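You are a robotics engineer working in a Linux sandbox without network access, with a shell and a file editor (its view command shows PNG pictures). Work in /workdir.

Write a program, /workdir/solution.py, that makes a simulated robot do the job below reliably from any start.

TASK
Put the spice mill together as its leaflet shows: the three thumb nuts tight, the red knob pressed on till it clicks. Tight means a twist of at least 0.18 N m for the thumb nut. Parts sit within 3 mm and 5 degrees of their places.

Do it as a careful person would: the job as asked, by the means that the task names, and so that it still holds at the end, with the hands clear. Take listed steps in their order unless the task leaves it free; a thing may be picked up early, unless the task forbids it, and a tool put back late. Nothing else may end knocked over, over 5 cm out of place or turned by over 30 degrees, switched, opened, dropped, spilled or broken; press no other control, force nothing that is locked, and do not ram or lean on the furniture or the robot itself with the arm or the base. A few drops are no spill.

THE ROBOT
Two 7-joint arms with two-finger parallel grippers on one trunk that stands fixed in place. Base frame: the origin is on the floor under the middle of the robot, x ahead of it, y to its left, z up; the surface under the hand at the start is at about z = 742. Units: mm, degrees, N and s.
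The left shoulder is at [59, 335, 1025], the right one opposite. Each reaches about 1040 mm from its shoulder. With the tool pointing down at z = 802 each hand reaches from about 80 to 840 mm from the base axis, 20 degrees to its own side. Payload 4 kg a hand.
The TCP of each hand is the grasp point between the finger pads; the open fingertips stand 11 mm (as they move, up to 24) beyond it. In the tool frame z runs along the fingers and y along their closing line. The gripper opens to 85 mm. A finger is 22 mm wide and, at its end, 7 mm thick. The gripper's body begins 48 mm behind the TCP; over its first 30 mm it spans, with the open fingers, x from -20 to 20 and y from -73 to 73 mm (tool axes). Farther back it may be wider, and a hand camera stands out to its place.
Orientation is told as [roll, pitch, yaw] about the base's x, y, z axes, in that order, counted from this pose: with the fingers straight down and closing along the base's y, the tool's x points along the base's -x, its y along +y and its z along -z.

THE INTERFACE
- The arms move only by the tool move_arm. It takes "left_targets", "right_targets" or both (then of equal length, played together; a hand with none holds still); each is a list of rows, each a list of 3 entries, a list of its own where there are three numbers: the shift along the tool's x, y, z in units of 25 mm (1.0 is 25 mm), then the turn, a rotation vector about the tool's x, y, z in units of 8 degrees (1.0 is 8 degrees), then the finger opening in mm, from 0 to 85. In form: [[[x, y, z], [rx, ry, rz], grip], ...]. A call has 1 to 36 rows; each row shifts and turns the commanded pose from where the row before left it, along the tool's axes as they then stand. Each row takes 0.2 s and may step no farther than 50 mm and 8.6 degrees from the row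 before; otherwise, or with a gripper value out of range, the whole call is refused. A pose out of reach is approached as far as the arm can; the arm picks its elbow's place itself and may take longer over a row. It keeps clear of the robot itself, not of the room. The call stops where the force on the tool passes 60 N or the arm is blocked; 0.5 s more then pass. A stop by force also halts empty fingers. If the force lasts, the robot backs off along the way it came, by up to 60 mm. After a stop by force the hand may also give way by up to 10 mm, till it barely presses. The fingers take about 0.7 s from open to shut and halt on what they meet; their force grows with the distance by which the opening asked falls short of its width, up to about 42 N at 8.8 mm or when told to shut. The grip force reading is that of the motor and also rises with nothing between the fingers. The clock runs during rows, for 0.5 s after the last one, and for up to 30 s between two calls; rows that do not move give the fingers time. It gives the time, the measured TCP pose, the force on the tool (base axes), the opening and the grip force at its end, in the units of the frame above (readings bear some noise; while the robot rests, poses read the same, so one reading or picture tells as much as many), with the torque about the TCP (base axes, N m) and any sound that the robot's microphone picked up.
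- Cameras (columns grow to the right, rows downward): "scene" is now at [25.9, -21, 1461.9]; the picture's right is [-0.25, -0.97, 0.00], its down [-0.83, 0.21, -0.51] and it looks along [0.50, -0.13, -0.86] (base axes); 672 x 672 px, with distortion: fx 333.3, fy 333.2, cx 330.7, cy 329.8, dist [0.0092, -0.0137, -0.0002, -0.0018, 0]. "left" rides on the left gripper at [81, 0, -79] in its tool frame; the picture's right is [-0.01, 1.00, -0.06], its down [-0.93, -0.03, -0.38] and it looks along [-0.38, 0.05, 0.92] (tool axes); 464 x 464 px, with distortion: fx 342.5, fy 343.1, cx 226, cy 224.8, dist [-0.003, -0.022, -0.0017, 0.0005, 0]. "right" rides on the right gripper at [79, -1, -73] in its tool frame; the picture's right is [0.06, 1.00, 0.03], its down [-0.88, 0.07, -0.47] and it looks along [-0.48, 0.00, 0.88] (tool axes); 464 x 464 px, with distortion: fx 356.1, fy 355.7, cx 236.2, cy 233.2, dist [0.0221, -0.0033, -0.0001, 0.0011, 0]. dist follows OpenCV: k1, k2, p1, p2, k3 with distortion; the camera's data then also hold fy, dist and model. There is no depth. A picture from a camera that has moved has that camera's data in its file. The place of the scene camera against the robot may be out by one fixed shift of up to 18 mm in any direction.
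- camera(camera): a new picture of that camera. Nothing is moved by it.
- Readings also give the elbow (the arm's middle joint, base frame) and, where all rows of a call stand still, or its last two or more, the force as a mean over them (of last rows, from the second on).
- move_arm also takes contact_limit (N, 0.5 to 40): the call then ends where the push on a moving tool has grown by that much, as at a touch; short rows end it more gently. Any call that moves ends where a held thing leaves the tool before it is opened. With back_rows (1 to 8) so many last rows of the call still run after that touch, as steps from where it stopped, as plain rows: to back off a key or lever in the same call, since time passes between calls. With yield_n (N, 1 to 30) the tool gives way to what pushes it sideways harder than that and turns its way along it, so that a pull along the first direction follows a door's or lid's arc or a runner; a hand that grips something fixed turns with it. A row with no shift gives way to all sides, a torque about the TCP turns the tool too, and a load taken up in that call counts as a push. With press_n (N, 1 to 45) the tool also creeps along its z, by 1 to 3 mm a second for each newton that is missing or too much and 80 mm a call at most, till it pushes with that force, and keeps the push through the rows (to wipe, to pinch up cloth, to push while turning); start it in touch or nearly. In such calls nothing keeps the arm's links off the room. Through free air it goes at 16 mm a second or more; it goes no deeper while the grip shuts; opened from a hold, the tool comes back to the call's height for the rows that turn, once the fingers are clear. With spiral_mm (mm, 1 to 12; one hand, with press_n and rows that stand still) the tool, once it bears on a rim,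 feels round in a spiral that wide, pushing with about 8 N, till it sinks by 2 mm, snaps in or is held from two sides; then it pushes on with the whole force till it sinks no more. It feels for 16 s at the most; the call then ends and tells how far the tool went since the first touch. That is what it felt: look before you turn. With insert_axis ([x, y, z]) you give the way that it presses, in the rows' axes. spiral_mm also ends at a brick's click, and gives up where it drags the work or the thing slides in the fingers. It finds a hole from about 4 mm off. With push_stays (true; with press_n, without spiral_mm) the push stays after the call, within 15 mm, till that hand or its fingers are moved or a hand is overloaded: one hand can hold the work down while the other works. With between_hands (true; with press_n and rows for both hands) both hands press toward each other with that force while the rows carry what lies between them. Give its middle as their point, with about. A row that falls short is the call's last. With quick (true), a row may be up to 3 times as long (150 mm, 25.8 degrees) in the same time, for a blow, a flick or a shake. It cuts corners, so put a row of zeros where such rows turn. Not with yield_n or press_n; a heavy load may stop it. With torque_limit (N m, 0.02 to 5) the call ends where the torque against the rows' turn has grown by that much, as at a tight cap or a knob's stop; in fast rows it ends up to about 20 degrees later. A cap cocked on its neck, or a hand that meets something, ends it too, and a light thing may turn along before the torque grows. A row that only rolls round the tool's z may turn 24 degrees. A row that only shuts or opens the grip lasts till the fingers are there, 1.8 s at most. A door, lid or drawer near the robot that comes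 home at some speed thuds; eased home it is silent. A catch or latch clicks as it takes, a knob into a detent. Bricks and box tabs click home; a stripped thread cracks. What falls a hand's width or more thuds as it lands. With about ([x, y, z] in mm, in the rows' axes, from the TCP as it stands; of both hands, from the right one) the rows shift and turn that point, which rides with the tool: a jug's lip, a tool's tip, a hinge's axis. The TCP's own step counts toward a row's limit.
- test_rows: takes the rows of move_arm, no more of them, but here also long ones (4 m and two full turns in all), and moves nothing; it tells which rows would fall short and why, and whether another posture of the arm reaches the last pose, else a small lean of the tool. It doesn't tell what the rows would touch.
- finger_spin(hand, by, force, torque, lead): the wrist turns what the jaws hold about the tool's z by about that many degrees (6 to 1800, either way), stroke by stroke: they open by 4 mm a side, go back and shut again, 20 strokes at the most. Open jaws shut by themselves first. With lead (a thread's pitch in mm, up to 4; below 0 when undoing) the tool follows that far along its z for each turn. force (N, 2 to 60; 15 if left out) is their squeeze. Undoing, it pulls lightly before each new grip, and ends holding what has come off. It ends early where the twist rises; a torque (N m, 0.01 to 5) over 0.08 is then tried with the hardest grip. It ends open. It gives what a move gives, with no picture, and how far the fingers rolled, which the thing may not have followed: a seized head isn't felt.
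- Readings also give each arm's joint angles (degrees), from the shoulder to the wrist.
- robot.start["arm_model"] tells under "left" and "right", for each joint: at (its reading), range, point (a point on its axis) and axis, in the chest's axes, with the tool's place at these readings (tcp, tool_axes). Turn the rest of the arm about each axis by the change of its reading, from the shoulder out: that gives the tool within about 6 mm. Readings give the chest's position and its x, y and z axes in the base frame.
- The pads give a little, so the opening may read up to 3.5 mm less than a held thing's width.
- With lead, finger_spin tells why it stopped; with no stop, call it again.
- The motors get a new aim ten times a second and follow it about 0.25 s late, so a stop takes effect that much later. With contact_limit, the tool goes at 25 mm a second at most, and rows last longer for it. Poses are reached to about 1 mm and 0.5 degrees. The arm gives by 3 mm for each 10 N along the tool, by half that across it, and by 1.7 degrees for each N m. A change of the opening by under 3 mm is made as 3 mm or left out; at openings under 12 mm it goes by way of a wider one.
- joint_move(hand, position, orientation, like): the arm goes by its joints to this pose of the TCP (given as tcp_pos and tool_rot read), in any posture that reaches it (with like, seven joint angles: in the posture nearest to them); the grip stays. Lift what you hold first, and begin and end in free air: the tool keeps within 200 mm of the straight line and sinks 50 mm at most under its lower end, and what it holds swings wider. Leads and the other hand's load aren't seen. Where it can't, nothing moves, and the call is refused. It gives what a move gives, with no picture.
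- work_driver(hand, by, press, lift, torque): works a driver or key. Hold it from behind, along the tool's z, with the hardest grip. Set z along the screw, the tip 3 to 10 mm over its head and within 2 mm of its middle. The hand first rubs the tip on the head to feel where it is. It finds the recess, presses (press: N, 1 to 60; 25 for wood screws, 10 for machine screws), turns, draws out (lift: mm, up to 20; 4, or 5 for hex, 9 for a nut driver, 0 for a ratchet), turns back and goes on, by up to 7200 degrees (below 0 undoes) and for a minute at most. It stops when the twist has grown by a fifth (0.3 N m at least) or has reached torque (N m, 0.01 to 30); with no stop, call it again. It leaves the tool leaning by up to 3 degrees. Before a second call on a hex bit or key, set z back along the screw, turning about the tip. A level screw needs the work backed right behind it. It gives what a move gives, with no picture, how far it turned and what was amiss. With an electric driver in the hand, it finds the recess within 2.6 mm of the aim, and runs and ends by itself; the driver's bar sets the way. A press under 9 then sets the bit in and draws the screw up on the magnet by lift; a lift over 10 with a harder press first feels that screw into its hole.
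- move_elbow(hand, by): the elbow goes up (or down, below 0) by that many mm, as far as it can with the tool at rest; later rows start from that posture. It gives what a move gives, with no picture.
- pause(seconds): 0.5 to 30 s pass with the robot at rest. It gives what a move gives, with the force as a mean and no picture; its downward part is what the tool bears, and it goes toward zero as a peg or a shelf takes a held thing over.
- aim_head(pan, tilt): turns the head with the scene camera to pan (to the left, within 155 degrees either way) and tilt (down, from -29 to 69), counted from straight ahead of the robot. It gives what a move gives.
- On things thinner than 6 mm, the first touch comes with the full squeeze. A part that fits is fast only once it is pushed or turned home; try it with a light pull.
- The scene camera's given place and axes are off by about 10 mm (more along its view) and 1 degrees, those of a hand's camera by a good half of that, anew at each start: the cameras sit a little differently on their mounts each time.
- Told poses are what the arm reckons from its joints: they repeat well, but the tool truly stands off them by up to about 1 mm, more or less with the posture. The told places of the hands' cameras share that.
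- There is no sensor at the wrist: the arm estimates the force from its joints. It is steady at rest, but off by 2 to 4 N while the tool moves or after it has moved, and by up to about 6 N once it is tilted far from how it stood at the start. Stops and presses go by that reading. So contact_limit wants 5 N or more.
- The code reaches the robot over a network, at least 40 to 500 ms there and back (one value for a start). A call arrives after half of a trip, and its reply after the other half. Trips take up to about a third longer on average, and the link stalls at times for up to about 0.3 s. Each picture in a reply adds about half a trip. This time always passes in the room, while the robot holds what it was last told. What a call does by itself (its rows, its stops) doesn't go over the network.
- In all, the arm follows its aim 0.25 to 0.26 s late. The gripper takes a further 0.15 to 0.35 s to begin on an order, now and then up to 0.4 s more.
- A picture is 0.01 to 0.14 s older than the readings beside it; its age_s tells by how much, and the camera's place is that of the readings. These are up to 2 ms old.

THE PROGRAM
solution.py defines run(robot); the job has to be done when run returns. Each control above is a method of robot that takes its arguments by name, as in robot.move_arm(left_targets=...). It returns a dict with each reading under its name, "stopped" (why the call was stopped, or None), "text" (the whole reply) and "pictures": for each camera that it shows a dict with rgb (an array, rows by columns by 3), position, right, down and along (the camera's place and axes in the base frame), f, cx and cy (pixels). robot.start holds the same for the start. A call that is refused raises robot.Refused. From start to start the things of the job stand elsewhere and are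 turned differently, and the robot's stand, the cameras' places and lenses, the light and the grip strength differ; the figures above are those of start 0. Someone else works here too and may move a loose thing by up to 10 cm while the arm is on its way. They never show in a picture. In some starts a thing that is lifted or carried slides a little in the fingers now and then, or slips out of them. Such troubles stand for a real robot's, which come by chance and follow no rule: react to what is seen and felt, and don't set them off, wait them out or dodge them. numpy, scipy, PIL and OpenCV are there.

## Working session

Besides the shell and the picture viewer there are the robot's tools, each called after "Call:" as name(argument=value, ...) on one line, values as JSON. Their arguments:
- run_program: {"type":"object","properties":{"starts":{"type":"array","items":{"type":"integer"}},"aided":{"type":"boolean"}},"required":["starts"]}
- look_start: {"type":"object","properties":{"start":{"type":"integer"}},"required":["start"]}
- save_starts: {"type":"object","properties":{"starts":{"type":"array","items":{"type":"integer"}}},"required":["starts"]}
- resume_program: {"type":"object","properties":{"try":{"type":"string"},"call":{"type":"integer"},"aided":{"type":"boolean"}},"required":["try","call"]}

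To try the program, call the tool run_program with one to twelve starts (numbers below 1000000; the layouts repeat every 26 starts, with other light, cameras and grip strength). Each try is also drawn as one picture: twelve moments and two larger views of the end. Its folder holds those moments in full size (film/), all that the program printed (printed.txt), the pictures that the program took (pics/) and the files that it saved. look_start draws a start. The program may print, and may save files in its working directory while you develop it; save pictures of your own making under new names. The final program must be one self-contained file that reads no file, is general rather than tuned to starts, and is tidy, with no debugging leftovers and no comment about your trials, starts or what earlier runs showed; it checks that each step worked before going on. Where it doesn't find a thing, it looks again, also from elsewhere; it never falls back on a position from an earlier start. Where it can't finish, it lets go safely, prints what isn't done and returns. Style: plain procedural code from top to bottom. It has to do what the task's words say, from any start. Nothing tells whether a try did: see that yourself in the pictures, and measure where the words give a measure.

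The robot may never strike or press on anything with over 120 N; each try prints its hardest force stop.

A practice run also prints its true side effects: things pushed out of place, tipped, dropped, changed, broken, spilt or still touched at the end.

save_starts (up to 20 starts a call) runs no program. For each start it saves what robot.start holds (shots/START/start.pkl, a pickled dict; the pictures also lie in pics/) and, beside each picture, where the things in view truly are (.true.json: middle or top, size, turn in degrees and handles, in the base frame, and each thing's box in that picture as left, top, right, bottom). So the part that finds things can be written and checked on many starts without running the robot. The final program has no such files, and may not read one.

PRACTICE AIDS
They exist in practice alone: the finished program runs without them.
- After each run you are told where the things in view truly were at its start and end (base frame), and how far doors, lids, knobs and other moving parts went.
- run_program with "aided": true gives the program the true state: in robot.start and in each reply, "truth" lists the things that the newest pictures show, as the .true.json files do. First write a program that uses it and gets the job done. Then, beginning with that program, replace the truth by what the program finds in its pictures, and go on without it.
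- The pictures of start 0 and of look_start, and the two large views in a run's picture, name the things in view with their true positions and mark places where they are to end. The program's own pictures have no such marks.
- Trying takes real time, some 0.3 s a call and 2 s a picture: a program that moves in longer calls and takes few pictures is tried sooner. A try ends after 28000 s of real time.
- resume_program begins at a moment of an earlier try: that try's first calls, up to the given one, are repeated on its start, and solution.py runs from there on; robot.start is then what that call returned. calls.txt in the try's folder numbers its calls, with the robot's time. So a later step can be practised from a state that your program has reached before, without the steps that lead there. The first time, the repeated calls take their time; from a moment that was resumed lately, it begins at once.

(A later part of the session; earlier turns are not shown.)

```bash
cd /workdir && cat src/d_vision.py src/e_search.py src/f_calibrate.py
```

```text
# ---------------------------------------------------------------- pictures

COLOUR_MIX = np.array([[1 / 3, 1 / 3, 1 / 3], [0.9, -0.9, 0], [0.45, 0.45, -0.9]], np.float32)


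def sized(T, scale=None):
    """The pose with this mill's size folded in, to be applied to a shape."""
    return T @ np.diag([scale or now.scale] * 3 + [1.0])


def moved_by(T, change):
    return T @ pose(change[:3], turn(change[3:]))


def camera_pose(picture):
    axes = Rotation.from_matrix(np.c_[picture['right'], picture['down'], picture['along']]).as_matrix()
    return pose(picture['position'], axes)


def make_view(hand, picture, opening):
    """A picture prepared for matching; `field` holds each pixel's edge direction as a doubled angle."""
    rgb = cv2.GaussianBlur(picture['rgb'].astype(np.float32), (0, 0), 0.8)
    mixed = rgb @ COLOUR_MIX.T
    gx, gy = (cv2.Sobel(mixed, cv2.CV_32F, *order, scale=1 / 8) for order in ((1, 0), (0, 1)))
    power = (gx ** 2 + gy ** 2).sum(2)
    grain = float(np.sqrt(np.median(power))) + 0.3
    field = np.dstack([(gx ** 2 - gy ** 2).sum(2), 2 * (gx * gy).sum(2)]) / (power + (2 * grain) ** 2)[..., None]
    return SimpleNamespace(hand=hand, tool=camera_pose(picture) @ inverse(now.told_mount[hand]), opening=opening,
                           rgb=np.uint8(rgb + 0.5), mixed=mixed, field=field, grain=grain,
                           fingers=finger_solids(opening), distortion=np.float32(picture.get('dist', [0] * 5)),
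                           focal=np.float32([picture['f'], picture.get('fy', picture['f'])]),
                           centre=np.float32([picture['cx'], picture['cy']]))


def snap(hand):
    picture = now.robot.camera(camera=hand)['pictures'][hand]
    return make_view(hand, picture, float(reading(hand, 'opening')))


def eye_pose(view):
    return view.tool @ now.mount[view.hand]


def project(view, points):
    """Pixels of points given in the camera's frame."""
    depth = np.maximum(points[..., 2], 1)
    x, y = np.clip(points[..., 0] / depth, -1.2, 1.2), np.clip(points[..., 1] / depth, -1.2, 1.2)
    k1, k2, p1, p2, k3 = view.distortion
    r2 = x * x + y * y
    gain = 1 + r2 * (k1 + r2 * (k2 + r2 * k3)) + 2 * (p1 * y + p2 * x)
    return np.stack([x * gain + p2 * r2, y * gain + p1 * r2], -1) * view.focal + view.centre


def sample(image, pixels, method=cv2.INTER_LINEAR):
    return cv2.remap(image, pixels.astype(np.float32), None, method, borderMode=cv2.BORDER_REPLICATE)


def in_frame(view, pixels):
    return ((pixels > 4) & (pixels < np.array(view.rgb.shape[1::-1]) - 5)).all(-1)


def in_sight(view, points, others):
    """Which points (base frame) are hidden neither by the fingers nor by the other things."""
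    eye = eye_pose(view)[:3, 3]
    clear = ~hidden(apply(inverse(view.tool), points), now.mount[view.hand][:3, 3], view.fingers, -0.6)
    for other in others:
        form, back = SHAPES[other.kind], np.linalg.inv(sized(other.pose))
        start, end = apply(back, points), apply(back, eye)
        if (norm(np.cross(unit(start - end), form.middle - end)) < form.radius).any():
            clear &= ~hidden(start, end, form.solids, 0.0)
    return clear


def sighting(view, form, placing, others=None):
    """The edge points that show when `placing` puts the shape into the camera's frame, with pixels and normals."""
    eye = np.linalg.inv(placing)[:3, 3]
    edges = outline(form, eye)
    edges = edges[~hidden(edges[:, :3], eye, form.solids, 0.25)]
    whole = len(edges)
    edges = edges[in_frame(view, project(view, apply(placing, edges[:, :3])))]
    if others is not None:
        edges = edges[in_sight(view, apply(eye_pose(view) @ placing, edges[:, :3]), others)]
    pixels = project(view, apply(placing, edges[:, :3]))
    along = unit(project(view, apply(placing, edges[:, :3] + 0.3 * edges[:, 3:])) - pixels)
    return SimpleNamespace(view=view, placing=placing, points=edges[:, :3], pixels=pixels, along=along,
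                           normals=along[:, ::-1] * [-1, 1], whole=whole)


def sight(view, kind, T, others):
    return sighting(view, SHAPES[kind], inverse(eye_pose(view)) @ sized(T), others)


def thinned(seen, step):
    seen.points, seen.normals = seen.points[::step], seen.normals[::step]
    return seen


def best_first(scored):
    return sorted(scored, key=lambda entry: -entry[0])


def find_edges(seen, reach):
    """For each point, how far along its normal the picture's edge lies, and how clear it is (0 to 1)."""
    steps = np.arange(-reach - 1, reach + 1.01, 0.5)
    across = seen.pixels[:, None] + steps[:, None] * seen.normals[:, None]
    profile = sum(sample(seen.view.mixed, across + side * seen.along[:, None], cv2.INTER_CUBIC) / 3
                  for side in (-1.5, 0, 1.5))
    slope, steps = norm(profile[:, 2:] - profile[:, :-2]), steps[2:-2]
    peaks = (slope[:, 1:-1] >= slope[:, :-2]) & (slope[:, 1:-1] > slope[:, 2:])
    rows, best = np.arange(len(slope)), (peaks * np.sqrt(slope[:, 1:-1]) * np.exp(-(steps / reach) ** 2)).argmax(1)
    before, top, after = (slope[rows, best + i] for i in range(3))
    fine = np.clip(0.25 * (before - after) / np.minimum(before - 2 * top + after, -1e-6), -0.5, 0.5)
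    return steps[best] + fine, peaks[rows, best] * top ** 2 / (top ** 2 + (2 * seen.view.grain) ** 2)


def agreement(seen, pixels):
    """How well the picture's edges at these pixels run the way the shape's edges do (-1 to 1)."""
    nx, ny = seen.normals.T
    field = sample(seen.view.field, pixels)
    return field[..., 0] * (nx * nx - ny * ny) + field[..., 1] * (2 * nx * ny)


def slide(sightings, shifts):
    """The best of the shifts (base frame) for what is sighted, and its score."""
    scores, count = np.zeros(len(shifts)), 20
    for seen in sightings:
        if len(seen.points):
            points = apply(seen.placing, seen.points) + (shifts @ eye_pose(seen.view)[:3, :3])[:, None]
            scores += agreement(seen, project(seen.view, points.astype(np.float32))).sum(1)
            count += len(seen.points)
    return scores.max() / count, shifts[scores.argmax()]


def grid(reach, step, height=0):
    flat, tall = (np.arange(-(r // step), r // step + 1) * step for r in (reach, height))
    return np.array(list(itertools.product(flat, flat, tall)), float)


def match(sightings):
    """The share of the sighted edge points that the pictures bear out."""
    total, count = 0.0, 10
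    for seen in sightings:
        if len(seen.points):
            offsets, _ = find_edges(seen, 3)
            total += (agreement(seen, seen.pixels[None])[0] * np.exp(-(offsets / 1.5) ** 2)).sum()
            count += len(offsets)
    return total / count


def fit(subjects, placings, spread, reaches):
    """Least-squares fit of shapes to the pictures' edges, searching for these ever closer.

    Each subject is (view, shape, things that may hide it). `placings(x)` puts each into its camera's frame,
    and `spread` tells how far from zero each of the unknowns x is expected to be.
    """
    x, stiffness = np.zeros(len(spread)), 1 / np.square(spread)
    for reach in reaches:
        normal, pull = np.diag(stiffness), -stiffness * x
        nudged = np.array([placings(x + 0.01 * step) for step in np.eye(len(x))])
        for i, ((view, form, others), placing) in enumerate(zip(subjects, placings(x))):
            seen = sighting(view, form, placing, others)
            if len(seen.points) < 6:
                continue
            offsets, clarity = find_edges(seen, reach)
            weights = clarity / (1 + (offsets / (0.35 * reach)) ** 2) ** 2
            points = seen.points @ nudged[:, i, :3, :3].transpose(0, 2, 1) + nudged[:, i, None, :3, 3]
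            slopes = ((project(view, points) - seen.pixels) * seen.normals).sum(2) / 0.01
            normal += (slopes * weights) @ slopes.T
            pull += slopes @ (weights * offsets)
        x = x + np.linalg.solve(normal, pull)
    return x


# ---------------------------------------------------------------- the table from above

CELL, MAP_CORNER = 2.0, np.array([200.0, -700.0])
MAP = np.dstack(np.meshgrid(np.arange(420) * CELL, np.arange(700) * CELL)) + MAP_CORNER


def cells(points):
    return (np.asarray(points)[..., :2] - MAP_CORNER) / CELL


def disc(radius):
    size = 2 * int(round(radius / CELL)) + 1
    return cv2.getStructuringElement(cv2.MORPH_ELLIPSE, (size, size))


def fill_hull(image, pixels, value=1):
    cv2.fillConvexPoly(image, cv2.convexHull(np.round(pixels * 16).astype(np.int32)), value, shift=4)
    return image


def footprint(kind, T, size=MAP.shape[:2]):
    image = np.zeros(size, np.uint8)
    for solid in SHAPES[kind].solids:
        fill_hull(image, cells(apply(sized(T), solid.hull)))
    return image


def silhouette(view, solids, T):
    image = np.zeros(view.rgb.shape[:2], np.uint8)
    for solid in solids:
        fill_hull(image, project(view, apply(inverse(eye_pose(view)) @ T, solid.hull)))
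    return image


def map_pixels(view, height, others):
    """Where the view shows each cell of the map at this height over the table, and whether it does."""
    points = np.dstack([MAP, np.full(MAP.shape[:2], now.table + height)]).astype(np.float32)
    pixels = project(view, cv2.transform(points, inverse(eye_pose(view))[:3]))
    covered = silhouette(view, view.fingers, view.tool)
    for other in others:
        covered |= silhouette(view, SHAPES[other.kind].solids, sized(other.pose))
    covered[[0, -1]] = covered[:, [0, -1]] = 1
    return pixels, sample(cv2.dilate(covered, np.ones((9, 9))), pixels, cv2.INTER_NEAREST) == 0


def edge_map(views, height, others):
    """The edges at this height that the views agree on, as doubled angles."""
    total, count = 0.0, 0.7
    for view in views:
        pixels, shown = map_pixels(view, height, others)
        field, right = sample(view.field, pixels), np.radians(bearing(eye_pose(view)[:3, 0]))
        total = total + shown * (field[..., 0] - 1j * field[..., 1]) * np.exp(2j * right)
        count = count + shown
    return (total / count).astype(np.complex64)


def bare_table(views):
    """The cells of the map where some view shows nothing but the table's own colour."""
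    bare = np.zeros(MAP.shape[:2], bool)
    for view in views:
        pixels, shown = map_pixels(view, 0, [])
        colour = np.log(sample(view.rgb, pixels) + np.float32(8))
        usual = colour[shown & (abs(MAP[..., 0] - 600) < 250) & (abs(MAP[..., 1] + 50) < 500)]
        low, high = np.percentile(usual.sum(1), [45, 85])
        wood = np.median(usual[(usual.sum(1) >= low) & (usual.sum(1) <= high)], axis=0)
        now.wood[view.hand].append(wood)
        light = (colour - wood).mean(2, keepdims=True)
        bare |= shown & (np.hypot(norm(colour - wood - light) / 0.13, np.minimum(light[..., 0], 0) / 0.9) < 1)
    return bare


def hue(views, kind, T):
    """How much redder and how much yellower than the table a thing at this pose looks."""
    colours = []
    for view in views:
        inside = silhouette(view, SHAPES[kind].solids, sized(T)) > silhouette(view, view.fingers, view.tool)
        if inside.sum() > 100:
            colours.append(np.log(view.rgb[inside] + 8.0) - np.median(now.wood[view.hand], axis=0))
    red, green, blue = np.vstack(colours or [np.zeros(3)]).T
    return np.median(red - green), np.median(green - blue)


# ---------------------------------------------------------------- finding things

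ROUND = ('ring', 'cone', 'sleeve', 'cover', 'nut', 'knob')

# The ways each thing can lie, as turns from its upright pose; the likeliest comes first.
RESTS = {'body': [(0, 0, 0)],
         'drawer': [(0, 0, 0), (0, 90, 0), (0, -90, 0), (0, 180, 0), (-90, 0, 0)],
         'ring': [(0, 0, 0), (0, 90, 0)],
         'cone': [(0, 0, 0), (0, 100, 0), (0, 180, 0)],
         'sleeve': [(0, 0, 0), (0, 90, 0)],
         'hopper': [(0, 0, 0), (90, 0, 0), (180, 0, 0)],
         'cover': [(0, 0, 0), (0, 180, 0), (0, 146, 0)],
         'crank': [(0, 0, 0), (90, 0, 0), (-90, 0, 0), (179.6, 0, 11.9)],
         'nut': [(0, 0, 0), (0, 180, 0), (0, 90, 0)],
         'knob': [(0, 80.5, 0), (0, 0, 0), (0, 180, 0)]}

# The match at which a thing counts as found at first sight.
FOUND = {'body': 0.3, 'drawer': 0.33, 'hopper': 0.38, 'crank': 0.38, 'cover': 0.4, 'ring': 0.4, 'knob': 0.46,
         'nut': 0.44, 'cone': 0.4, 'sleeve': 0.48}


def middle(kind, T):
    return apply(sized(T), SHAPES[kind].middle)


def underside(kind, T):
    return apply(sized(T), SHAPES[kind].hull)[:, 2].min()


def resting(kind, R, place, floor=0.0):
    """The pose of a thing with these axes and its middle over `place`, lying `floor` over the table."""
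    T = pose(R=R)
    return shifted(T, np.r_[place[:2] - middle(kind, T)[:2], now.table + floor - underside(kind, T)])


def showing(views, kind, T):
    """The views that have the thing in their frame, the nearest first."""
    places = [(apply(inverse(eye_pose(view)), middle(kind, T)), view) for view in views]
    framed = [(-norm(place), view) for place, view in places if in_frame(view, project(view, place))]
    return [view for _, view in best_first(framed)]


def refine(kind, T, views, others, spread=(5, 5, 0.3, 0.01, 0.01, 5), reaches=(5, 3, 2, 2), axes=np.eye(3)):
    """The match and the pose that fits the views best. `spread` is for shifts along and turns about the axes."""
    centre, backs = middle(kind, T), [inverse(eye_pose(view)) for view in views]

    def changed(x):
        return shifted(turned_about(T, centre, axes @ x[3:]), axes @ x[:3])

    def placings(x):
        return np.reshape(backs, (-1, 4, 4)) @ sized(changed(x))

    found = changed(fit([(view, SHAPES[kind], others) for view in views], placings, spread, reaches))
    return match([sight(view, kind, found, others) for view in views]), found


def proposals(kind, rest, views, others, count, floor=0.0, allowed=True):
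    """Poses at which the thing's outline from above fits the map's edges best."""
    form, T = SHAPES[kind], sized(resting(kind, turn(rest), np.zeros(2), floor))
    eye = apply(np.linalg.inv(T), (0, 0, now.table + 350))
    edges = outline(form, eye)
    edges = edges[~hidden(edges[:, :3], eye, form.solids, 0.25)]
    points, along = apply(T, edges[:, :3]), unit(edges[:, 3:] @ T[:3, :3].T)
    levels = np.round((points[:, 2] - now.table) / 4) * 4
    spectra = {level: fft2(edge_map(views, level, others)) for level in set(levels) if np.mean(levels == level) > 0.08}
    step = 10 if form.radius < 45 else 4
    best, best_yaw = np.zeros((2, *MAP.shape[:2]))
    for yaw in [0] if kind in ROUND and rest[1] % 180 == 0 else range(0, 360, step):
        places = np.round(points @ turn(yaw * UP).T / CELL).astype(int)
        directions = -((along @ turn(yaw * UP).T) @ [1, 1j, 0]) ** 2
        total = 0
        for level, spectrum in spectra.items():
            stamp, here = np.zeros_like(spectrum), levels == level
            np.add.at(stamp, (places[here, 1], places[here, 0]), directions[here])
            total = total + spectrum * fft2(stamp).conj()
        score = ifft2(total).real / len(points)
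        best_yaw[score > best], best = yaw, np.maximum(best, score)
    peaks = np.argwhere((best == cv2.dilate(best, disc(10))) & (best > 0.05) & allowed)
    peaks = sorted(map(tuple, peaks), key=lambda cell: -best[cell])[:count]
    return [resting(kind, turn(best_yaw[cell] * UP) @ turn(rest), MAP[cell], floor) for cell in peaks]


def home_in(kind, guess, views, others, yaws=(0,), reach=4):
    """The match and the pose that fits best near the guess."""
    views, tried = showing(views, kind, guess)[:5], []
    for yaw in yaws:
        T = turned_about(guess, middle(kind, guess), yaw * UP)
        score, shift = slide([sight(view, kind, T, others) for view in views], grid(reach, 0.8))
        tried.append((score, shifted(T, shift)))
    return refine(kind, best_first(tried)[0][1], views, others)


def fit_leaning(kind, guess, views, others):
    """The match and the pose of a part that may lie askew on something, near the guess."""
    tried, shifts = [], grid(6, 1.5, 9) + 7 * UP
    for swing in grid(20, 10):
        T = turned_about(guess, middle(kind, guess), swing)
        score, shift = slide([thinned(sight(view, kind, T, others), 2) for view in views], shifts)
        tried.append((score, shifted(T, shift)))
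    return best_first([refine(kind, T, views, others, (3, 3, 3, 6, 6, 6), (8, 5, 3, 2, 2))
                       for _, T in best_first(tried)[:3]])[0]


def looks_right(kind, T, views):
    redder, yellower = hue(views, kind, T)
    if kind in ('ring', 'cone', 'sleeve', 'crank'):
        return -0.4 < redder < 0.3 and yellower < 0.35
    return {'cover': redder < -0.2, 'knob': redder > 0.3, 'nut': -0.2 < redder < 0.42 and yellower > 0}.get(kind, True)


def search(kind, rests, views, floor=0.0):
    """The matches and poses, best first, at which the views show such a thing lying `floor` over the table."""
    others = besides()
    heights = height_map(others, 0) - floor
    covering = besides(now.body) if floor else others
    found = [home_in(kind, guess, views, others, [yaw]) for rest in rests
             for guess in proposals(kind, rest, views, covering, 4, floor, abs(heights) < 6.5) for yaw in (0, 180)]
    return [(score, T) for score, T in best_first(found) if score > 0.18 and looks_right(kind, T, views)
            and np.mean(heights[footprint(kind, T) > 0] > 6.5) < 0.3]


# ---------------------------------------------------------------- the cameras, the table's height and the mill's size

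def fit_to_fingers(hand, views):
    """Correct the camera's place on the hand by where it sees the finger pads."""
    subjects = [(view, finger_shape(view.opening), None) for view in views]
    told = now.told_mount[hand]
    _, shift = slide([sighting(view, form, inverse(told)) for view, form, _ in subjects], grid(14, 1.4, 20))
    rough = shifted(told, -shift @ views[0].tool[:3, :3])
    change = fit(subjects, lambda x: [inverse(moved_by(rough, x))] * len(views), [5] * 3 + [0.1] * 3, (5, 4, 3, 2, 2))
    now.mount[hand] = moved_by(rough, change)
    return match([sighting(view, form, inverse(now.mount[hand])) for view, form, _ in subjects])


def size_up_body(views):
    """Find the body while its size and the table's height are still unknown. Returns its pose and match."""
    tried = []
    for now.scale in np.arange(0.9, 1.11, 0.04):
        for guess in proposals('body', RESTS['body'][0], views, [], 2):
            near = showing(views, 'body', guess)[:5]
            for yaw in (-3, 0, 3, 177, 180, 183):
                T = turned_about(guess, middle('body', guess) / 2 + guess[:3, 3] / 2, yaw * UP)
                score, shift = slide([thinned(sight(view, 'body', T, []), 4) for view in near], grid(15, 2.5, 18))
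                tried.append((score, shifted(T, shift), now.scale))
    fitted = [fit_body(T, scale, showing(views, 'body', T), []) for _, T, scale in best_first(tried)[:6]]
    return best_first(fitted)[0]


def fit_body(guess, scale, views, finger_views):
    """Fit the body's pose and size and the cameras' mounts all at once. Returns the match and these three."""
    def state(x):
        mounts = {hand: moved_by(np.eye(4), change) @ now.mount[hand] for hand, change in zip(HANDS, (x[:6], x[6:12]))}
        return moved_by(guess, [*x[12:15], 0, 0, x[15]]), scale + x[16] / 100, mounts

    def placings(x):
        body, size, mounts = state(x)
        return ([inverse(shifted(view.tool, slack) @ mounts[view.hand]) @ sized(body, size)
                 for view, slack in zip(views, x[17:].reshape(-1, 3))]
                + [inverse(mounts[view.hand]) for view in finger_views])

    subjects = [(view, SHAPES['body'], []) for view in views]
    subjects += [(view, finger_shape(view.opening), None) for view in finger_views]
    x = fit(subjects, placings, [1] * 12 + [9] * 5 + [0.3] * 3 * len(views), (8, 6, 5, 4, 3, 2, 2))
    return match([sighting(view, SHAPES['body'], placing, []) for view, placing in zip(views, placings(x))]), *state(x)
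```

```bash
cd /workdir && cat src/g_room.py
```

```text
# ---------------------------------------------------------------- keeping clear

@functools.cache
def hand_points(opening):
    """Points all over the hand and wrist, in the tool frame."""
    solids = finger_solids(opening) + [
        box(-20, 20, -66 - opening / 12, 66 + opening / 12, -100, -48), box(-34, 34, -40, 40, -100, -78),
        box(-56, -35, -17, 17, -128, -88), box(38, 102, -19, 19, -122, -80), box(-46, 75, -46, 46, -175, -130),
        box(-48, 48, -48, 48, -360, -175)]
    points = []
    for s in solids:
        gap = 4 if s.high[2] > 0 else 14
        block = np.array(list(itertools.product(*(np.linspace(a, b, int((b - a) / gap) + 2) for a, b in zip(s.low, s.high)))))
        points.append(block[((block == s.low) | (block == s.high)).any(1)])
    return np.vstack(points)


def besides(*left_out):
    return [thing for thing in now.things if thing.pose is not None and all(thing is not one for one in left_out)]


def height_map(things, margin):
    heights = np.zeros(MAP.shape[:2], np.float32)
    hulls = [apply(sized(thing.pose), solid.hull) for thing in things for solid in SHAPES[thing.kind].solids]
    for hull in sorted(hulls, key=lambda points: points[:, 2].max()):
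        fill_hull(heights, cells(hull), float(hull[:, 2].max() - now.table))
    return cv2.dilate(heights, disc(margin))


def headroom(heights, points):
    return (points[:, 2] - now.table - sample(heights, cells(points)[None], cv2.INTER_NEAREST)[0]).min()


def chart_room(bare):
    """Whatever is neither bare table nor a part is in the way; it is taken to rise steeply from its outline."""
    free = (bare | (height_map(besides(), 20) > 0)).astype(np.uint8)
    free = cv2.morphologyEx(cv2.morphologyEx(free, cv2.MORPH_CLOSE, disc(4)), cv2.MORPH_OPEN, disc(12))
    inward = cv2.distanceTransform(1 - free, cv2.DIST_L2, 3) * CELL
    now.clutter = np.minimum((1 - free) * 15 + 2.7 * inward, np.where(MAP[..., 0] > 780, 300, 70)).astype(np.float32)


def obstacles():
    """The heights to stay over; a thing that was lost may be anywhere near where it was last seen."""
    unsure = [(norm(MAP - thing.last_seen[:2]) < 200) * np.float32(175 if thing is now.body else 60)
              for thing in now.things if thing.pose is None and thing.last_seen is not None]
    return np.max([height_map(besides(now.carried), 20), now.clutter, *unsure], axis=0)


def travel(hand, goal, load=None, step=30):
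    """Go to a pose, rising over whatever is on the way. `load` holds the carried points in the tool frame."""
    points = hand_points(round(float(reading(hand, 'opening'))))
    if load is not None:
        points = np.vstack([points, load])
    heights = obstacles()
    path = [now.aim[hand]] + swing_path(hand, now.aim[hand], goal, step)
    needed = np.array([max(S[2, 3] + 22 - headroom(heights, apply(S, points)) for S in line_path(A, B, 8))
                       for A, B in zip(path[:1] + path, path[1:] + path[-1:])])
    needed = np.maximum(needed, min(path[0][2, 3], goal[2, 3]) if load is not None else [T[2, 3] for T in path])
    levels = np.minimum(np.maximum.accumulate(needed), np.maximum.accumulate(needed[::-1])[::-1])
    marks = [within_reach(hand, shifted(T, (level - T[2, 3]) * UP)) for T, level in zip(path, levels)]
    marks = [path[0]] + marks + [path[-1]]
    stop = play(hand, [T for A, B in zip(marks, marks[1:]) for T in line_path(A, B, step + 8)], rest=2)
    if stop:
        now.failed.append((hand, goal))
        raise Setback(f'the {hand} hand did not get where it should: {stop}')
    raise_elbow(hand)


def rest_pose(hand):
    return pose((480, 520 * SIDE[hand], now.table + 280), hand_axes(0))


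def park(hand):
    untangle(hand)
    if apart(now.aim[hand], rest_pose(hand))[0] > 20:
        travel(hand, rest_pose(hand), step=40)
        if elbow_drift(hand) > 20:
            unwind(hand, rest_pose(hand))


def untangle(hand):
    """If the elbow has swung far aside or the wrist has flipped over, go high and back to the side by the joints."""
    if elbow_drift(hand) > 60 or reading(hand, 'joint angles')[5] < 0:
        high = shifted(rest_pose(hand), 50 * UP)
        straight(hand, within_reach(hand, shifted(tool(hand), max(0, (high - tool(hand))[2, 3]) * UP)))
        unwind(hand, high)


def make_way_for(hand):
    park(HANDS[hand == 'left'])
    untangle(hand)


# ---------------------------------------------------------------- looking around

SURVEY = {'left': [(450, 380), (710, 380), (710, 210), (710, 40), (450, 40), (450, 210)],
          'right': [(450, -450), (710, -450), (710, -290), (710, -130), (450, -130), (450, -290)]}
SURVEY_OFFSETS = [(0, 0), (-70, 80), (40, -80)]
PARTS = ('hopper', 'drawer', 'cover', 'ring', 'crank', 'knob', 'nut', 'nut', 'nut', 'cone', 'sleeve')


def look_down(hand, place, height=330):
    """A picture from straight over a place on the table."""
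    make_way_for(hand)
    now.grip[hand] = 85.0
    R = hand_axes(0, angle_between(now.mount[hand][:3, 2], UP))
    eye = np.r_[np.clip(place[0], 380, 740), place[1], now.table + height]
    travel(hand, pose(eye - R @ now.mount[hand][:3, 3], R), step=40)
    return snap(hand)


def survey(offset=(0, 0)):
    return [look_down(hand, np.add(place, offset)) for hand in HANDS for place in SURVEY[hand]]


def viewpoints(hand, target, distance):
    """Poses in reach and clear of everything from which the hand's camera sees the target from several sides."""
    heights, poses = obstacles(), []
    for side, lean in ((-100, 0), (-35, 28), (20, -12), (100, 10)):
        R = hand_axes(bearing(target - shoulder(hand)) + side, lean)
        for _ in range(4):
            T = pose(target - R @ apply(now.mount[hand], (0, -25, distance)), R)
            T = within_reach(hand, shifted(T, max(0, 30 - headroom(heights, apply(T, hand_points(85)))) * UP))
            R = T[:3, :3]
        poses += [T] if np.isfinite(strain(hand, T)) else []
    return poses


def look_around(target, distance=200, hands=HANDS):
    """Pictures of a place from several sides, by the hand that gets round it best."""
    plans = {hand: viewpoints(hand, target, distance) for hand in hands}
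    hand = max(hands, key=lambda hand: len(plans[hand]) - norm(tool(hand)[:3, 3] - target) / 1000)
    make_way_for(hand)
    now.grip[hand], views = 85.0, []
    for T in plans[hand]:
        travel(hand, T, step=40)
        views.append(snap(hand))
    return views


def check_camera(hand):
    """Fit the camera's mount to its own fingers, over a plain piece of table. Returns the pictures."""
    for place in SURVEY[hand][::-1]:
        views = [look_down(hand, np.add(place, (80, 0)))]
        play(hand, [], rest=5)
        now.told_mount[hand] = inverse(tool(hand)) @ snap(hand).tool @ now.told_mount[hand]
        for opening in (55, 25):
            set_grip(hand, opening)
            views.append(snap(hand))
        set_grip(hand, 85)
        if fit_to_fingers(hand, views) > 0.55:
            return views
    raise GiveUp(f'the {hand} camera does not show its fingers clearly')


def forget_moved(views):
    """Give up the place of each loose thing that these views ought to show but do not."""
    for thing in besides(now.carried):
        if thing.seat is None:
            seen = [sight(view, thing.kind, thing.pose, besides(thing)) for view in showing(views, thing.kind, thing.pose)]
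            seen = [one for one in seen if len(one.points) > 0.7 * one.whole]
            if seen and slide(seen, grid(2, 0.5))[0] < 0.6 * FOUND[thing.kind]:
                lose(thing)


def find_missing(views):
    """Look in these views for each part, as it usually lies or on its other end."""
    for thing in now.things:
        if thing.pose is None:
            rests = RESTS[thing.kind]
            on_end = [rest for rest in rests[1:] if thing.kind in ROUND and rest[1] % 180 == 0]
            found = search(thing.kind, rests[:1] + on_end, views)
            if found and found[0][0] > FOUND[thing.kind]:
                thing.pose = found[0][1]


def take_stock():
    """Calibrate the cameras, then find the body, its size, the table's height and every part."""
    finger_views = [view for hand in HANDS for view in check_camera(hand)]
    views = []
    for offset in SURVEY_OFFSETS:
        views += survey(offset)
        score, body, scale, _ = size_up_body(views)
        if score > FOUND['body']:
            break
    else:
        raise GiveUp("the mill's body is nowhere to be seen")
    now.body.pose, now.scale, now.table = body, scale, body[2, 3]
    close = [view for hand in HANDS[::-1] for view in look_around(apply(body, (0, 0, 70)), 235, [hand])]
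    _, now.body.pose, now.scale, now.mount = fit_body(body, scale, close + showing(views, 'body', body), finger_views)
    now.table = now.body.pose[2, 3]
    bare = bare_table(views)
    find_missing(views)
    chart_room(bare)
    for thing in now.things:
        if thing.pose is None:
            pick_out(thing, views)
            chart_room(bare)


def lose(thing, last_seen=None):
    thing.last_seen = middle(thing.kind, thing.pose) if last_seen is None else last_seen
    thing.pose = None
    if thing is now.body:
        move_body_to(None)
    else:
        thing.seat = None


def nearer_hand(place):
    return min(HANDS, key=lambda hand: norm((place - shoulder(hand))[:2]))


def inspect(kind, found):
    """Look closely at the best of the finds. Gives the pose of the way of lying that fits best, if any fits."""
    place, others = middle(kind, found[0][1]), besides()
    views = look_around(place, 235 if kind == 'body' else 190)
    if not views:
        return None
    score, T = best_first([home_in(kind, T, views, others, (-10, 0, 10))
                           for _, T in found if norm(middle(kind, T) - place) < 20])[0]
    if kind != 'body':
        askew = fit_leaning(kind, T, views, others)
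        score, T = askew if askew[0] > score + 0.05 and apart(askew[1], T)[1] > 5 else (score, T)
    say('inspect', kind, score, tilt_of(T), true_off(kind, T))
    return T if score > 0.75 * FOUND[kind] else None


def pick_out(thing, views):
    """Find a thing that may lie any way up, or on the mill, by close looks at what these views suggest."""
    floors = [0] if now.body.pose is None else [0, LEDGE * now.scale, DECK * now.scale]
    found = best_first([find for floor in floors for find in search(thing.kind, RESTS[thing.kind], views, floor)])
    say('finds', [(round(s, 2), np.round(middle(thing.kind, T)).tolist(), round(tilt_of(T))) for s, T in found[:6]])
    for _ in range(3):
        if found and thing.pose is None:
            thing.pose = inspect(thing.kind, found)
            found = [find for find in found if norm(middle(thing.kind, find[1]) - middle(thing.kind, found[0][1])) > 20]


def find_again(thing):
    """Search where the thing was last seen, then all over the table."""
    for offset in [None] * (thing.last_seen is not None) + SURVEY_OFFSETS:
        views = survey(offset) if offset else [look_down(nearer_hand(thing.last_seen), thing.last_seen[:2] + step, 310)
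                                               for step in ((-110, 0), (0, -70), (0, 70))]
        forget_moved(views)
        pick_out(thing, views)
        if thing.pose is not None:
            return move_body_to(now.body.pose)
    raise GiveUp(f'the {thing.kind} is nowhere to be seen')
```

```bash
cd /workdir && cat src/h_handling.py
```

```text
# ---------------------------------------------------------------- choosing a grip

# Where an upright part is held: the point between the pads, its width there, the lowest height that a
# fingertip may have on it, and the leans of the hand with which it can be fitted, the best first.
GRIPS = {'drawer': ((0, -24, 20), 57.2, 6, (0, -12, 12)),
         'ring': ((0, 0, 14), 39.8, 5.5, (28, 36)),
         'cone': ((0, 0, 26), 19.8, 16, (28, 36)),
         'sleeve': ((0, 0, 28), 15.8, 14, (28, 16, 36)),
         'hopper': ((0, 0, 47), 58.6, 33, (28, 16, 36)),
         'cover': ((0, 0, 15), 28.0, 10, (10, 0)),
         'crank': ((0, 0, 6), 21.6, 1.5, (0, 10, -10)),
         'nut': ((0, 0, 9), 25.6, 3.5, (0,)),
         'knob': ((0, 0, 23.5), 25.6, 14, (0, 12)),
         'body': ((0, 0, 100), 10.0, 80, (28, 36))}
# Where a part is held that has fallen on its head, or a flat one on its side.
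WAISTS = {'drawer': (0, 0, 17), 'ring': (0, 0, 4), 'cone': (0, 0, 3), 'sleeve': (0, 0, 12), 'hopper': (0, 0, 12),
          'cover': (0, 0, 6.5), 'crank': (0, 0, 5), 'nut': (0, 0, 6.5), 'knob': (0, 0, 22)}
# Where a long part is held lengthwise when it lies too far out for the usual grip.
ENDS = {'drawer': ((0, 39.2, 28), 3.0, 12), 'crank': ((PIN_X, 0, 17), 5.6, 8.5)}


def tilt_of(T):
    return angle_between(T[:3, 2], UP)


def holds(kind, T, anyhow):
    """Where a part at pose T can be held: the point, the lowest z for a fingertip, the width and the hand's heading."""
    def breadth(heading):
        return np.ptp(SHAPES[kind].solids[0].hull @ (hand_axes(heading)[:, 1] @ T[:3, :3]))

    def across(axis):
        return bearing(axis) + np.array([90, 270])

    (point, width, lowest, _), fallen = GRIPS[kind], tilt_of(T) > 20
    floor = underside(kind, T) + 1.8 if fallen else T[2, 3] + lowest * now.scale
    if kind in ENDS:
        headings = across(min((T[:3, i] for i in ((0, 2) if kind == 'drawer' else (1, 2))), key=lambda axis: abs(axis[2])))
    elif abs(T[2, 2]) > 0.94:
        headings = bearing(T[:3, 0]) + np.arange(0, 360, 45 if fallen else 15)
    else:
        headings = across(T[:3, 2]) + 90
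        if anyhow and kind in ROUND:
            yield from ((SHAPES[kind].middle, floor, breadth(heading) - 2, heading) for heading in across(T[:3, 2]))
    if anyhow and kind in ENDS and not fallen:
        end, thickness, lowest = ENDS[kind]
        yield from ((end, T[2, 3] + lowest * now.scale, thickness, heading + 90) for heading in headings)
    by_waist = tilt_of(T) > (20 if kind in ENDS else 130)
    for heading in headings:
        yield (WAISTS[kind], floor, breadth(heading), heading) if by_waist else (point, floor, width, heading)


def grips(kind, T, leans, anyhow):
    """The ways to take a part at pose T: (tool pose in its frame, width, cost). `anyhow` admits awkward ones."""
    corners = (0, 6) if anyhow or tilt_of(T) > 20 else (0,)
    for hold, (rank, lean), corner in itertools.product(holds(kind, T, anyhow), enumerate(leans), corners):
        point, floor, width, R = apply(sized(T), hold[0]), hold[1], hold[2] * now.scale, hand_axes(hold[3], lean)
        bite = min(9.0, (point[2] - floor - (11 - corner) * abs(R[2, 0])) / -R[2, 2])
        at = pose(point - R @ (-corner * np.sign(R[2, 0]), 0, fingertip(width) - bite), R)
        ears_hidden = 3 * (R[:, 1] @ T[:3, 1]) ** 2 if kind == 'hopper' else 0
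        if bite > 0:
            yield inverse(T) @ at, width, 0.3 * rank + max(0, 3 - bite) / 2 + corner / 6 + ears_hidden


def hand_cost(hand, T, opening, maps):
    """What speaks against this pose of the hand, reached from above; infinite if it cannot be taken."""
    if T[2, 2] > -0.42 or np.isinf(cost := strain(hand, T) + strain(hand, shifted(T, 70 * UP))):
        return np.inf
    points = apply(T, hand_points(round(opening)))
    close, wide = (headroom(heights, points) for heights in maps)
    if close < 0.5:
        return np.inf
    cost += 4 * sum(who == hand and apart(T, at)[0] < 120 and apart(T, at)[1] < 20 for who, at in now.failed)
    return cost / 2 + 6 * abs(T[2, 1]) + np.clip(-wide / 4, 0, 1.5) + np.clip(-headroom(now.clutter, points) / 2, 0, 20)


def no_cost(hand, at):
    return 0


def best_move(thing, T, goals, leans, work_cost=no_cost, anyhow=False):
    """The cheapest way for one hand to carry a part from pose T to one of the goals, or None."""
    maps = [height_map(besides(thing), margin) for margin in (2, 8)]
    takes = [(-cost - (16 - spare) / 8 - hand_cost(hand, T @ grip, min(85, width + spare), maps), hand, grip, width, spare)
             for grip, width, cost in grips(thing.kind, T, leans, anyhow) for hand in HANDS for spare in (16, 8)]
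    best, lowest = None, np.inf
    for merit, hand, grip, width, spare in best_first(takes):
        for goal in goals if -merit < lowest else []:
            cost = work_cost(hand, goal @ grip) - merit
            cost += hand_cost(hand, goal @ grip, width + 8, maps) if cost < lowest else 0
            if cost < lowest:
                lowest = cost
                best = SimpleNamespace(hand=hand, grip=grip, width=width, spare=spare, goal=goal, cost=cost,
                                       way_out=None, match=0.0, kept=True)
    return best


# ---------------------------------------------------------------- taking and putting down

def move_body_to(T):
    now.body.pose = T
    for thing in now.things:
        if thing.seat is not None:
            thing.pose = None if T is None else T @ thing.seat


def ease(hand, T, step=2.5, limit=6.0):
    """Go to a pose slowly. Tells whether it was reached; a touch counts once it comes twice at the same place."""
    for _ in range(6):
        before = tool(hand)
        if not straight(hand, T, step, contact_limit=limit):
            break
        if apart(before, tool(hand))[0] < 1.2:
            break
        step = 1.0
    return apart(T, tool(hand))[0] < 2


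def look_at(thing, views):
    """Measure a loose thing that the hand is about to take."""
    kind, others = thing.kind, besides(thing)
    score, T = home_in(kind, thing.pose, views[-1:], others, reach=5)
    if score < 0.6 * FOUND[kind]:
        lose(thing)
        raise Setback(f'the {kind} is no longer where it was')
    yaw = 0.01 if kind in ROUND and abs(T[2, 2]) > 0.94 else 3
    _, thing.pose = refine(kind, T, views, others, (3, 3, 0.5, 0.01, 0.01, yaw))


def grasp(thing, move):
    """Look at the thing closely and grip it. Notes how it sits in the hand as `move.held`."""
    hand = move.hand
    make_way_for(hand)
    now.grip[hand] = 85.0
    travel(hand, shifted(thing.pose @ move.grip, 70 * UP))
    views = [snap(hand)]
    look_at(thing, views)
    set_grip(hand, move.width + move.spare)
    straight(hand, shifted(thing.pose @ move.grip, 25 * UP), rest=2)
    look_at(thing, views + [snap(hand)])
    if not ease(hand, thing.pose @ move.grip):
        now.failed.append((hand, thing.pose @ move.grip))
        lose(thing)
        raise Setback(f'the fingers met something beside the {thing.kind}')
    settle(hand, thing.pose @ move.grip)
    set_grip(hand, max(0, move.width - 12))
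    now.carried, now.move, move.held = thing, move, inverse(tool(hand)) @ thing.pose
    axis = move.held[:3, 2]
    if thing.kind in ROUND and abs(axis[1]) < 0.5:
        move.held = turned_about(move.held, fingertip(move.width) * UP, swing_onto(axis, axis * [1, 0, 1]))
    check_hold(thing, move)


def take(thing, move):
    grasp(thing, move)
    straight(move.hand, shifted(now.aim[move.hand], 30 * UP), 8, rest=2)
    measure_hold(thing, move)


def holding(move):
    return -5 < reading(move.hand, 'opening') - move.width < 3


def check_hold(thing, move):
    if not holding(move):
        raise Setback(f'the {thing.kind} is not in the fingers')


def measure_hold(thing, move):
    """Measure how the part sits in the fingers. It counts as having slid only if that fits clearly better."""
    check_hold(thing, move)
    kind, view = thing.kind, snap(move.hand)
    T, axes = view.tool @ move.held, view.tool[:3, :3]
    yaw = 0.01 if kind in ROUND and abs(T[2, 2]) > 0.94 else 2
    stayed, tried = refine(kind, T, [view], [], (1, 1, 0.1, 0.1, 0.1, yaw)), []
    shifts = (grid(7, 0.5)[:, :2] * [0.4, 1] + [0, 7]) @ [np.cross(axes[:, 1], UP), -UP]
    for swing in range(-12, 13, 3):
        guess = turned_about(stayed[1], apply(view.tool, 15 * UP), swing * axes[:, 1])
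        score, shift = slide([sight(view, kind, guess, [])], shifts)
        tried.append((score - abs(swing) / 300, shifted(guess, shift)))
    slid = refine(kind, best_first(tried)[0][1], [view], [], (1, 0.3, 1, 0.01, 1, 0.01), (3, 2, 2), axes)
    say('   hold', kind, move.match, stayed[0], slid[0], middle(kind, slid[1]) - middle(kind, T), apart(slid[1], T)[1])
    move.match, T = slid if slid[0] > max(stayed[0] + 0.17, 0.7 * move.match) else stayed
    move.held = inverse(view.tool) @ T
    return view


def carry(thing, move, T):
    travel(move.hand, T @ inverse(move.held), apply(sized(move.held), SHAPES[thing.kind].edges[:, :3]), 20)
    check_hold(thing, move)


def lift(hand):
    straight(hand, shifted(now.aim[hand], 45 * UP), 10)


def let_go(thing, move, T):
    set_grip(move.hand, move.width + 8)
    now.carried, thing.pose = None, T
    lift(move.hand)


def free_spots(thing, avoid):
    """Places on the bare table with room for the part, the handiest first."""
    taken = (height_map(besides(thing), 0) + height_map([now.body], 25) + now.clutter + avoid) > 0
    room = cv2.distanceTransform(np.uint8(~taken), cv2.DIST_L2, 3) * CELL - SHAPES[thing.kind].radius * now.scale
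    reach = np.maximum(*(norm(MAP - shoulder(hand)[:2]) for hand in HANDS))
    merit = (np.minimum(room, 50) / 20 - norm(MAP - thing.pose[:2, 3]) / 250 - np.clip(reach - 650, 0, 100) / 100
             - np.maximum(0, 440 - MAP[..., 0]) / 40)
    merit[(room < 18) | (abs(MAP[..., 0] - 560) > 190) | (abs(MAP[..., 1]) > 480)] = -np.inf
    for _ in range(40):
        cell = np.unravel_index(merit.argmax(), merit.shape)
        if np.isfinite(merit[cell]):
            yield MAP[cell]
        merit[norm(MAP - MAP[cell]) < 50] = -np.inf


def righted(kind, T):
    """Sets of axes to put a part down with, the best first: upright, turned part of the way, or only swung round."""
    R, tilt = T[:3, :3], tilt_of(T)
    axes = [unit(np.cross(R[:, 2], UP))] if tilt < 160 else [R @ turn(yaw * UP)[:, 0] for yaw in range(0, 360, 45)]
    angles = [105, 90] if tilt > 130 else [tilt]
    for angle in angles + [55, 40] * (tilt > 60 and kind in ('drawer', 'crank')) + [0] * (tilt > 20):
        choices = [turn(yaw * UP) @ turn(angle * axis) @ R for axis in axes for yaw in range(0, 360, 15)]
        yield [R for R in choices if abs(R[2, 2]) > 0.94 or abs(bearing(R[:, 2])) > (110 if angle else 150)]


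def plan_shift(thing, usable, avoid):
    """A move to a free spot, if possible one where the part can be righted or, once upright, `usable` holds."""
    def promising(T):
        if tilt_of(T) < 5:
            return usable(T)
        return best_move(thing, T, [resting(kind, R, middle(kind, T), 4) for R in next(righted(kind, T))], leans)

    kind, fallen = thing.kind, tilt_of(thing.pose) > 20
    leans, drops = ((40, 50, -30, -40, 60, 0), (0.5, 4, 10)) if fallen else ((0, 15, 30, 45, -15), (0.5,))
    for anyhow, choices, drop, choosy in itertools.product((False, True), righted(kind, thing.pose), drops, (True, False)):
        spots = 0
        for spot in free_spots(thing, avoid):
            goals = [resting(kind, R, spot, drop) for R in choices]
            if choosy and kind not in ROUND and tilt_of(goals[0]) < 5:
                goals = list(filter(usable, goals))
            move = goals and best_move(thing, thing.pose, goals, leans, anyhow=anyhow)
            if move and (not choosy or promising(move.goal)):
                return move
            if (spots := spots + (move is None)) == 8:
                break
    return None


def set_down(thing, move):
    carry(thing, move, shifted(move.goal, 25 * UP))
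    measure_hold(thing, move)
    ease(move.hand, move.goal @ inverse(move.held), 2)
    let_go(thing, move, resting(thing.kind, move.goal[:3, :3], middle(thing.kind, move.goal)))
    if tilt_of(move.goal) > 5:
        lose(thing)


def shift(thing, usable=lambda T: True, avoid=0):
    """Put a part elsewhere on the table, or else a neighbour that keeps the hand from it."""
    loose = [other for other in besides(now.body) if other.seat is None]
    for other in sorted(loose, key=lambda other: norm(other.pose[:3, 3] - thing.pose[:3, 3]))[:4]:
        around = 0 if other is thing else norm(MAP - thing.pose[:2, 3]) < 130
        move = plan_shift(other, usable if other is thing else lambda T: True, avoid + around)
        if move:
            take(other, move)
            return set_down(other, move)
    raise GiveUp(f'no hand can get at the {thing.kind}')


def locate():
    for thing in now.things * 3:
        if thing.pose is None:
            find_again(thing)


def fetch(kind, base, places, work_cost):
    """Pick up such a part with a grip that can take it to one of the places, given in the frame of `base`."""
    def direct(thing, T):
        return tilt_of(T) < 20 and best_move(thing, T, base.pose @ places, GRIPS[kind][3], work_cost)

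    for _ in range(6):
        locate()
        loose = [thing for thing in now.things if thing.kind == kind and thing.seat is None]
        moves = [(-move.cost - apart(thing.pose, move.goal)[0] / 300, thing, move)
                 for thing in loose if (move := direct(thing, thing.pose))]
        if moves:
            _, thing, move = best_first(moves)[0]
            move.base, move.place = base, inverse(base.pose) @ move.goal
            take(thing, move)
            return thing, move
        shift(loose[0], functools.partial(direct, loose[0]), work_area(now.body.pose) * (kind == 'drawer'))
    raise GiveUp(f'the {kind} cannot be held the way it has to go on')


def recover():
    """After a setback: put back what is still held, note what was lost, and lift the hands clear."""
    thing, move = now.carried, now.move
    if thing and holding(move) and thing is not now.body:
        if move.way_out is not None:
            straight(move.hand, move.way_out, 4)
        move.goal = shifted(thing.pose, 0.5 * UP)
        set_down(thing, move)
    elif thing:
        now.carried = None
        lose(thing, tool(move.hand)[:3, 3])
    for hand in HANDS:
        if tool(hand)[2, 3] < now.table + 230:
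            set_grip(hand, reading(hand, 'opening') + 10)
            straight(hand, within_reach(hand, shifted(tool(hand), 70 * UP)), 8)
        raise_elbow(hand)
```

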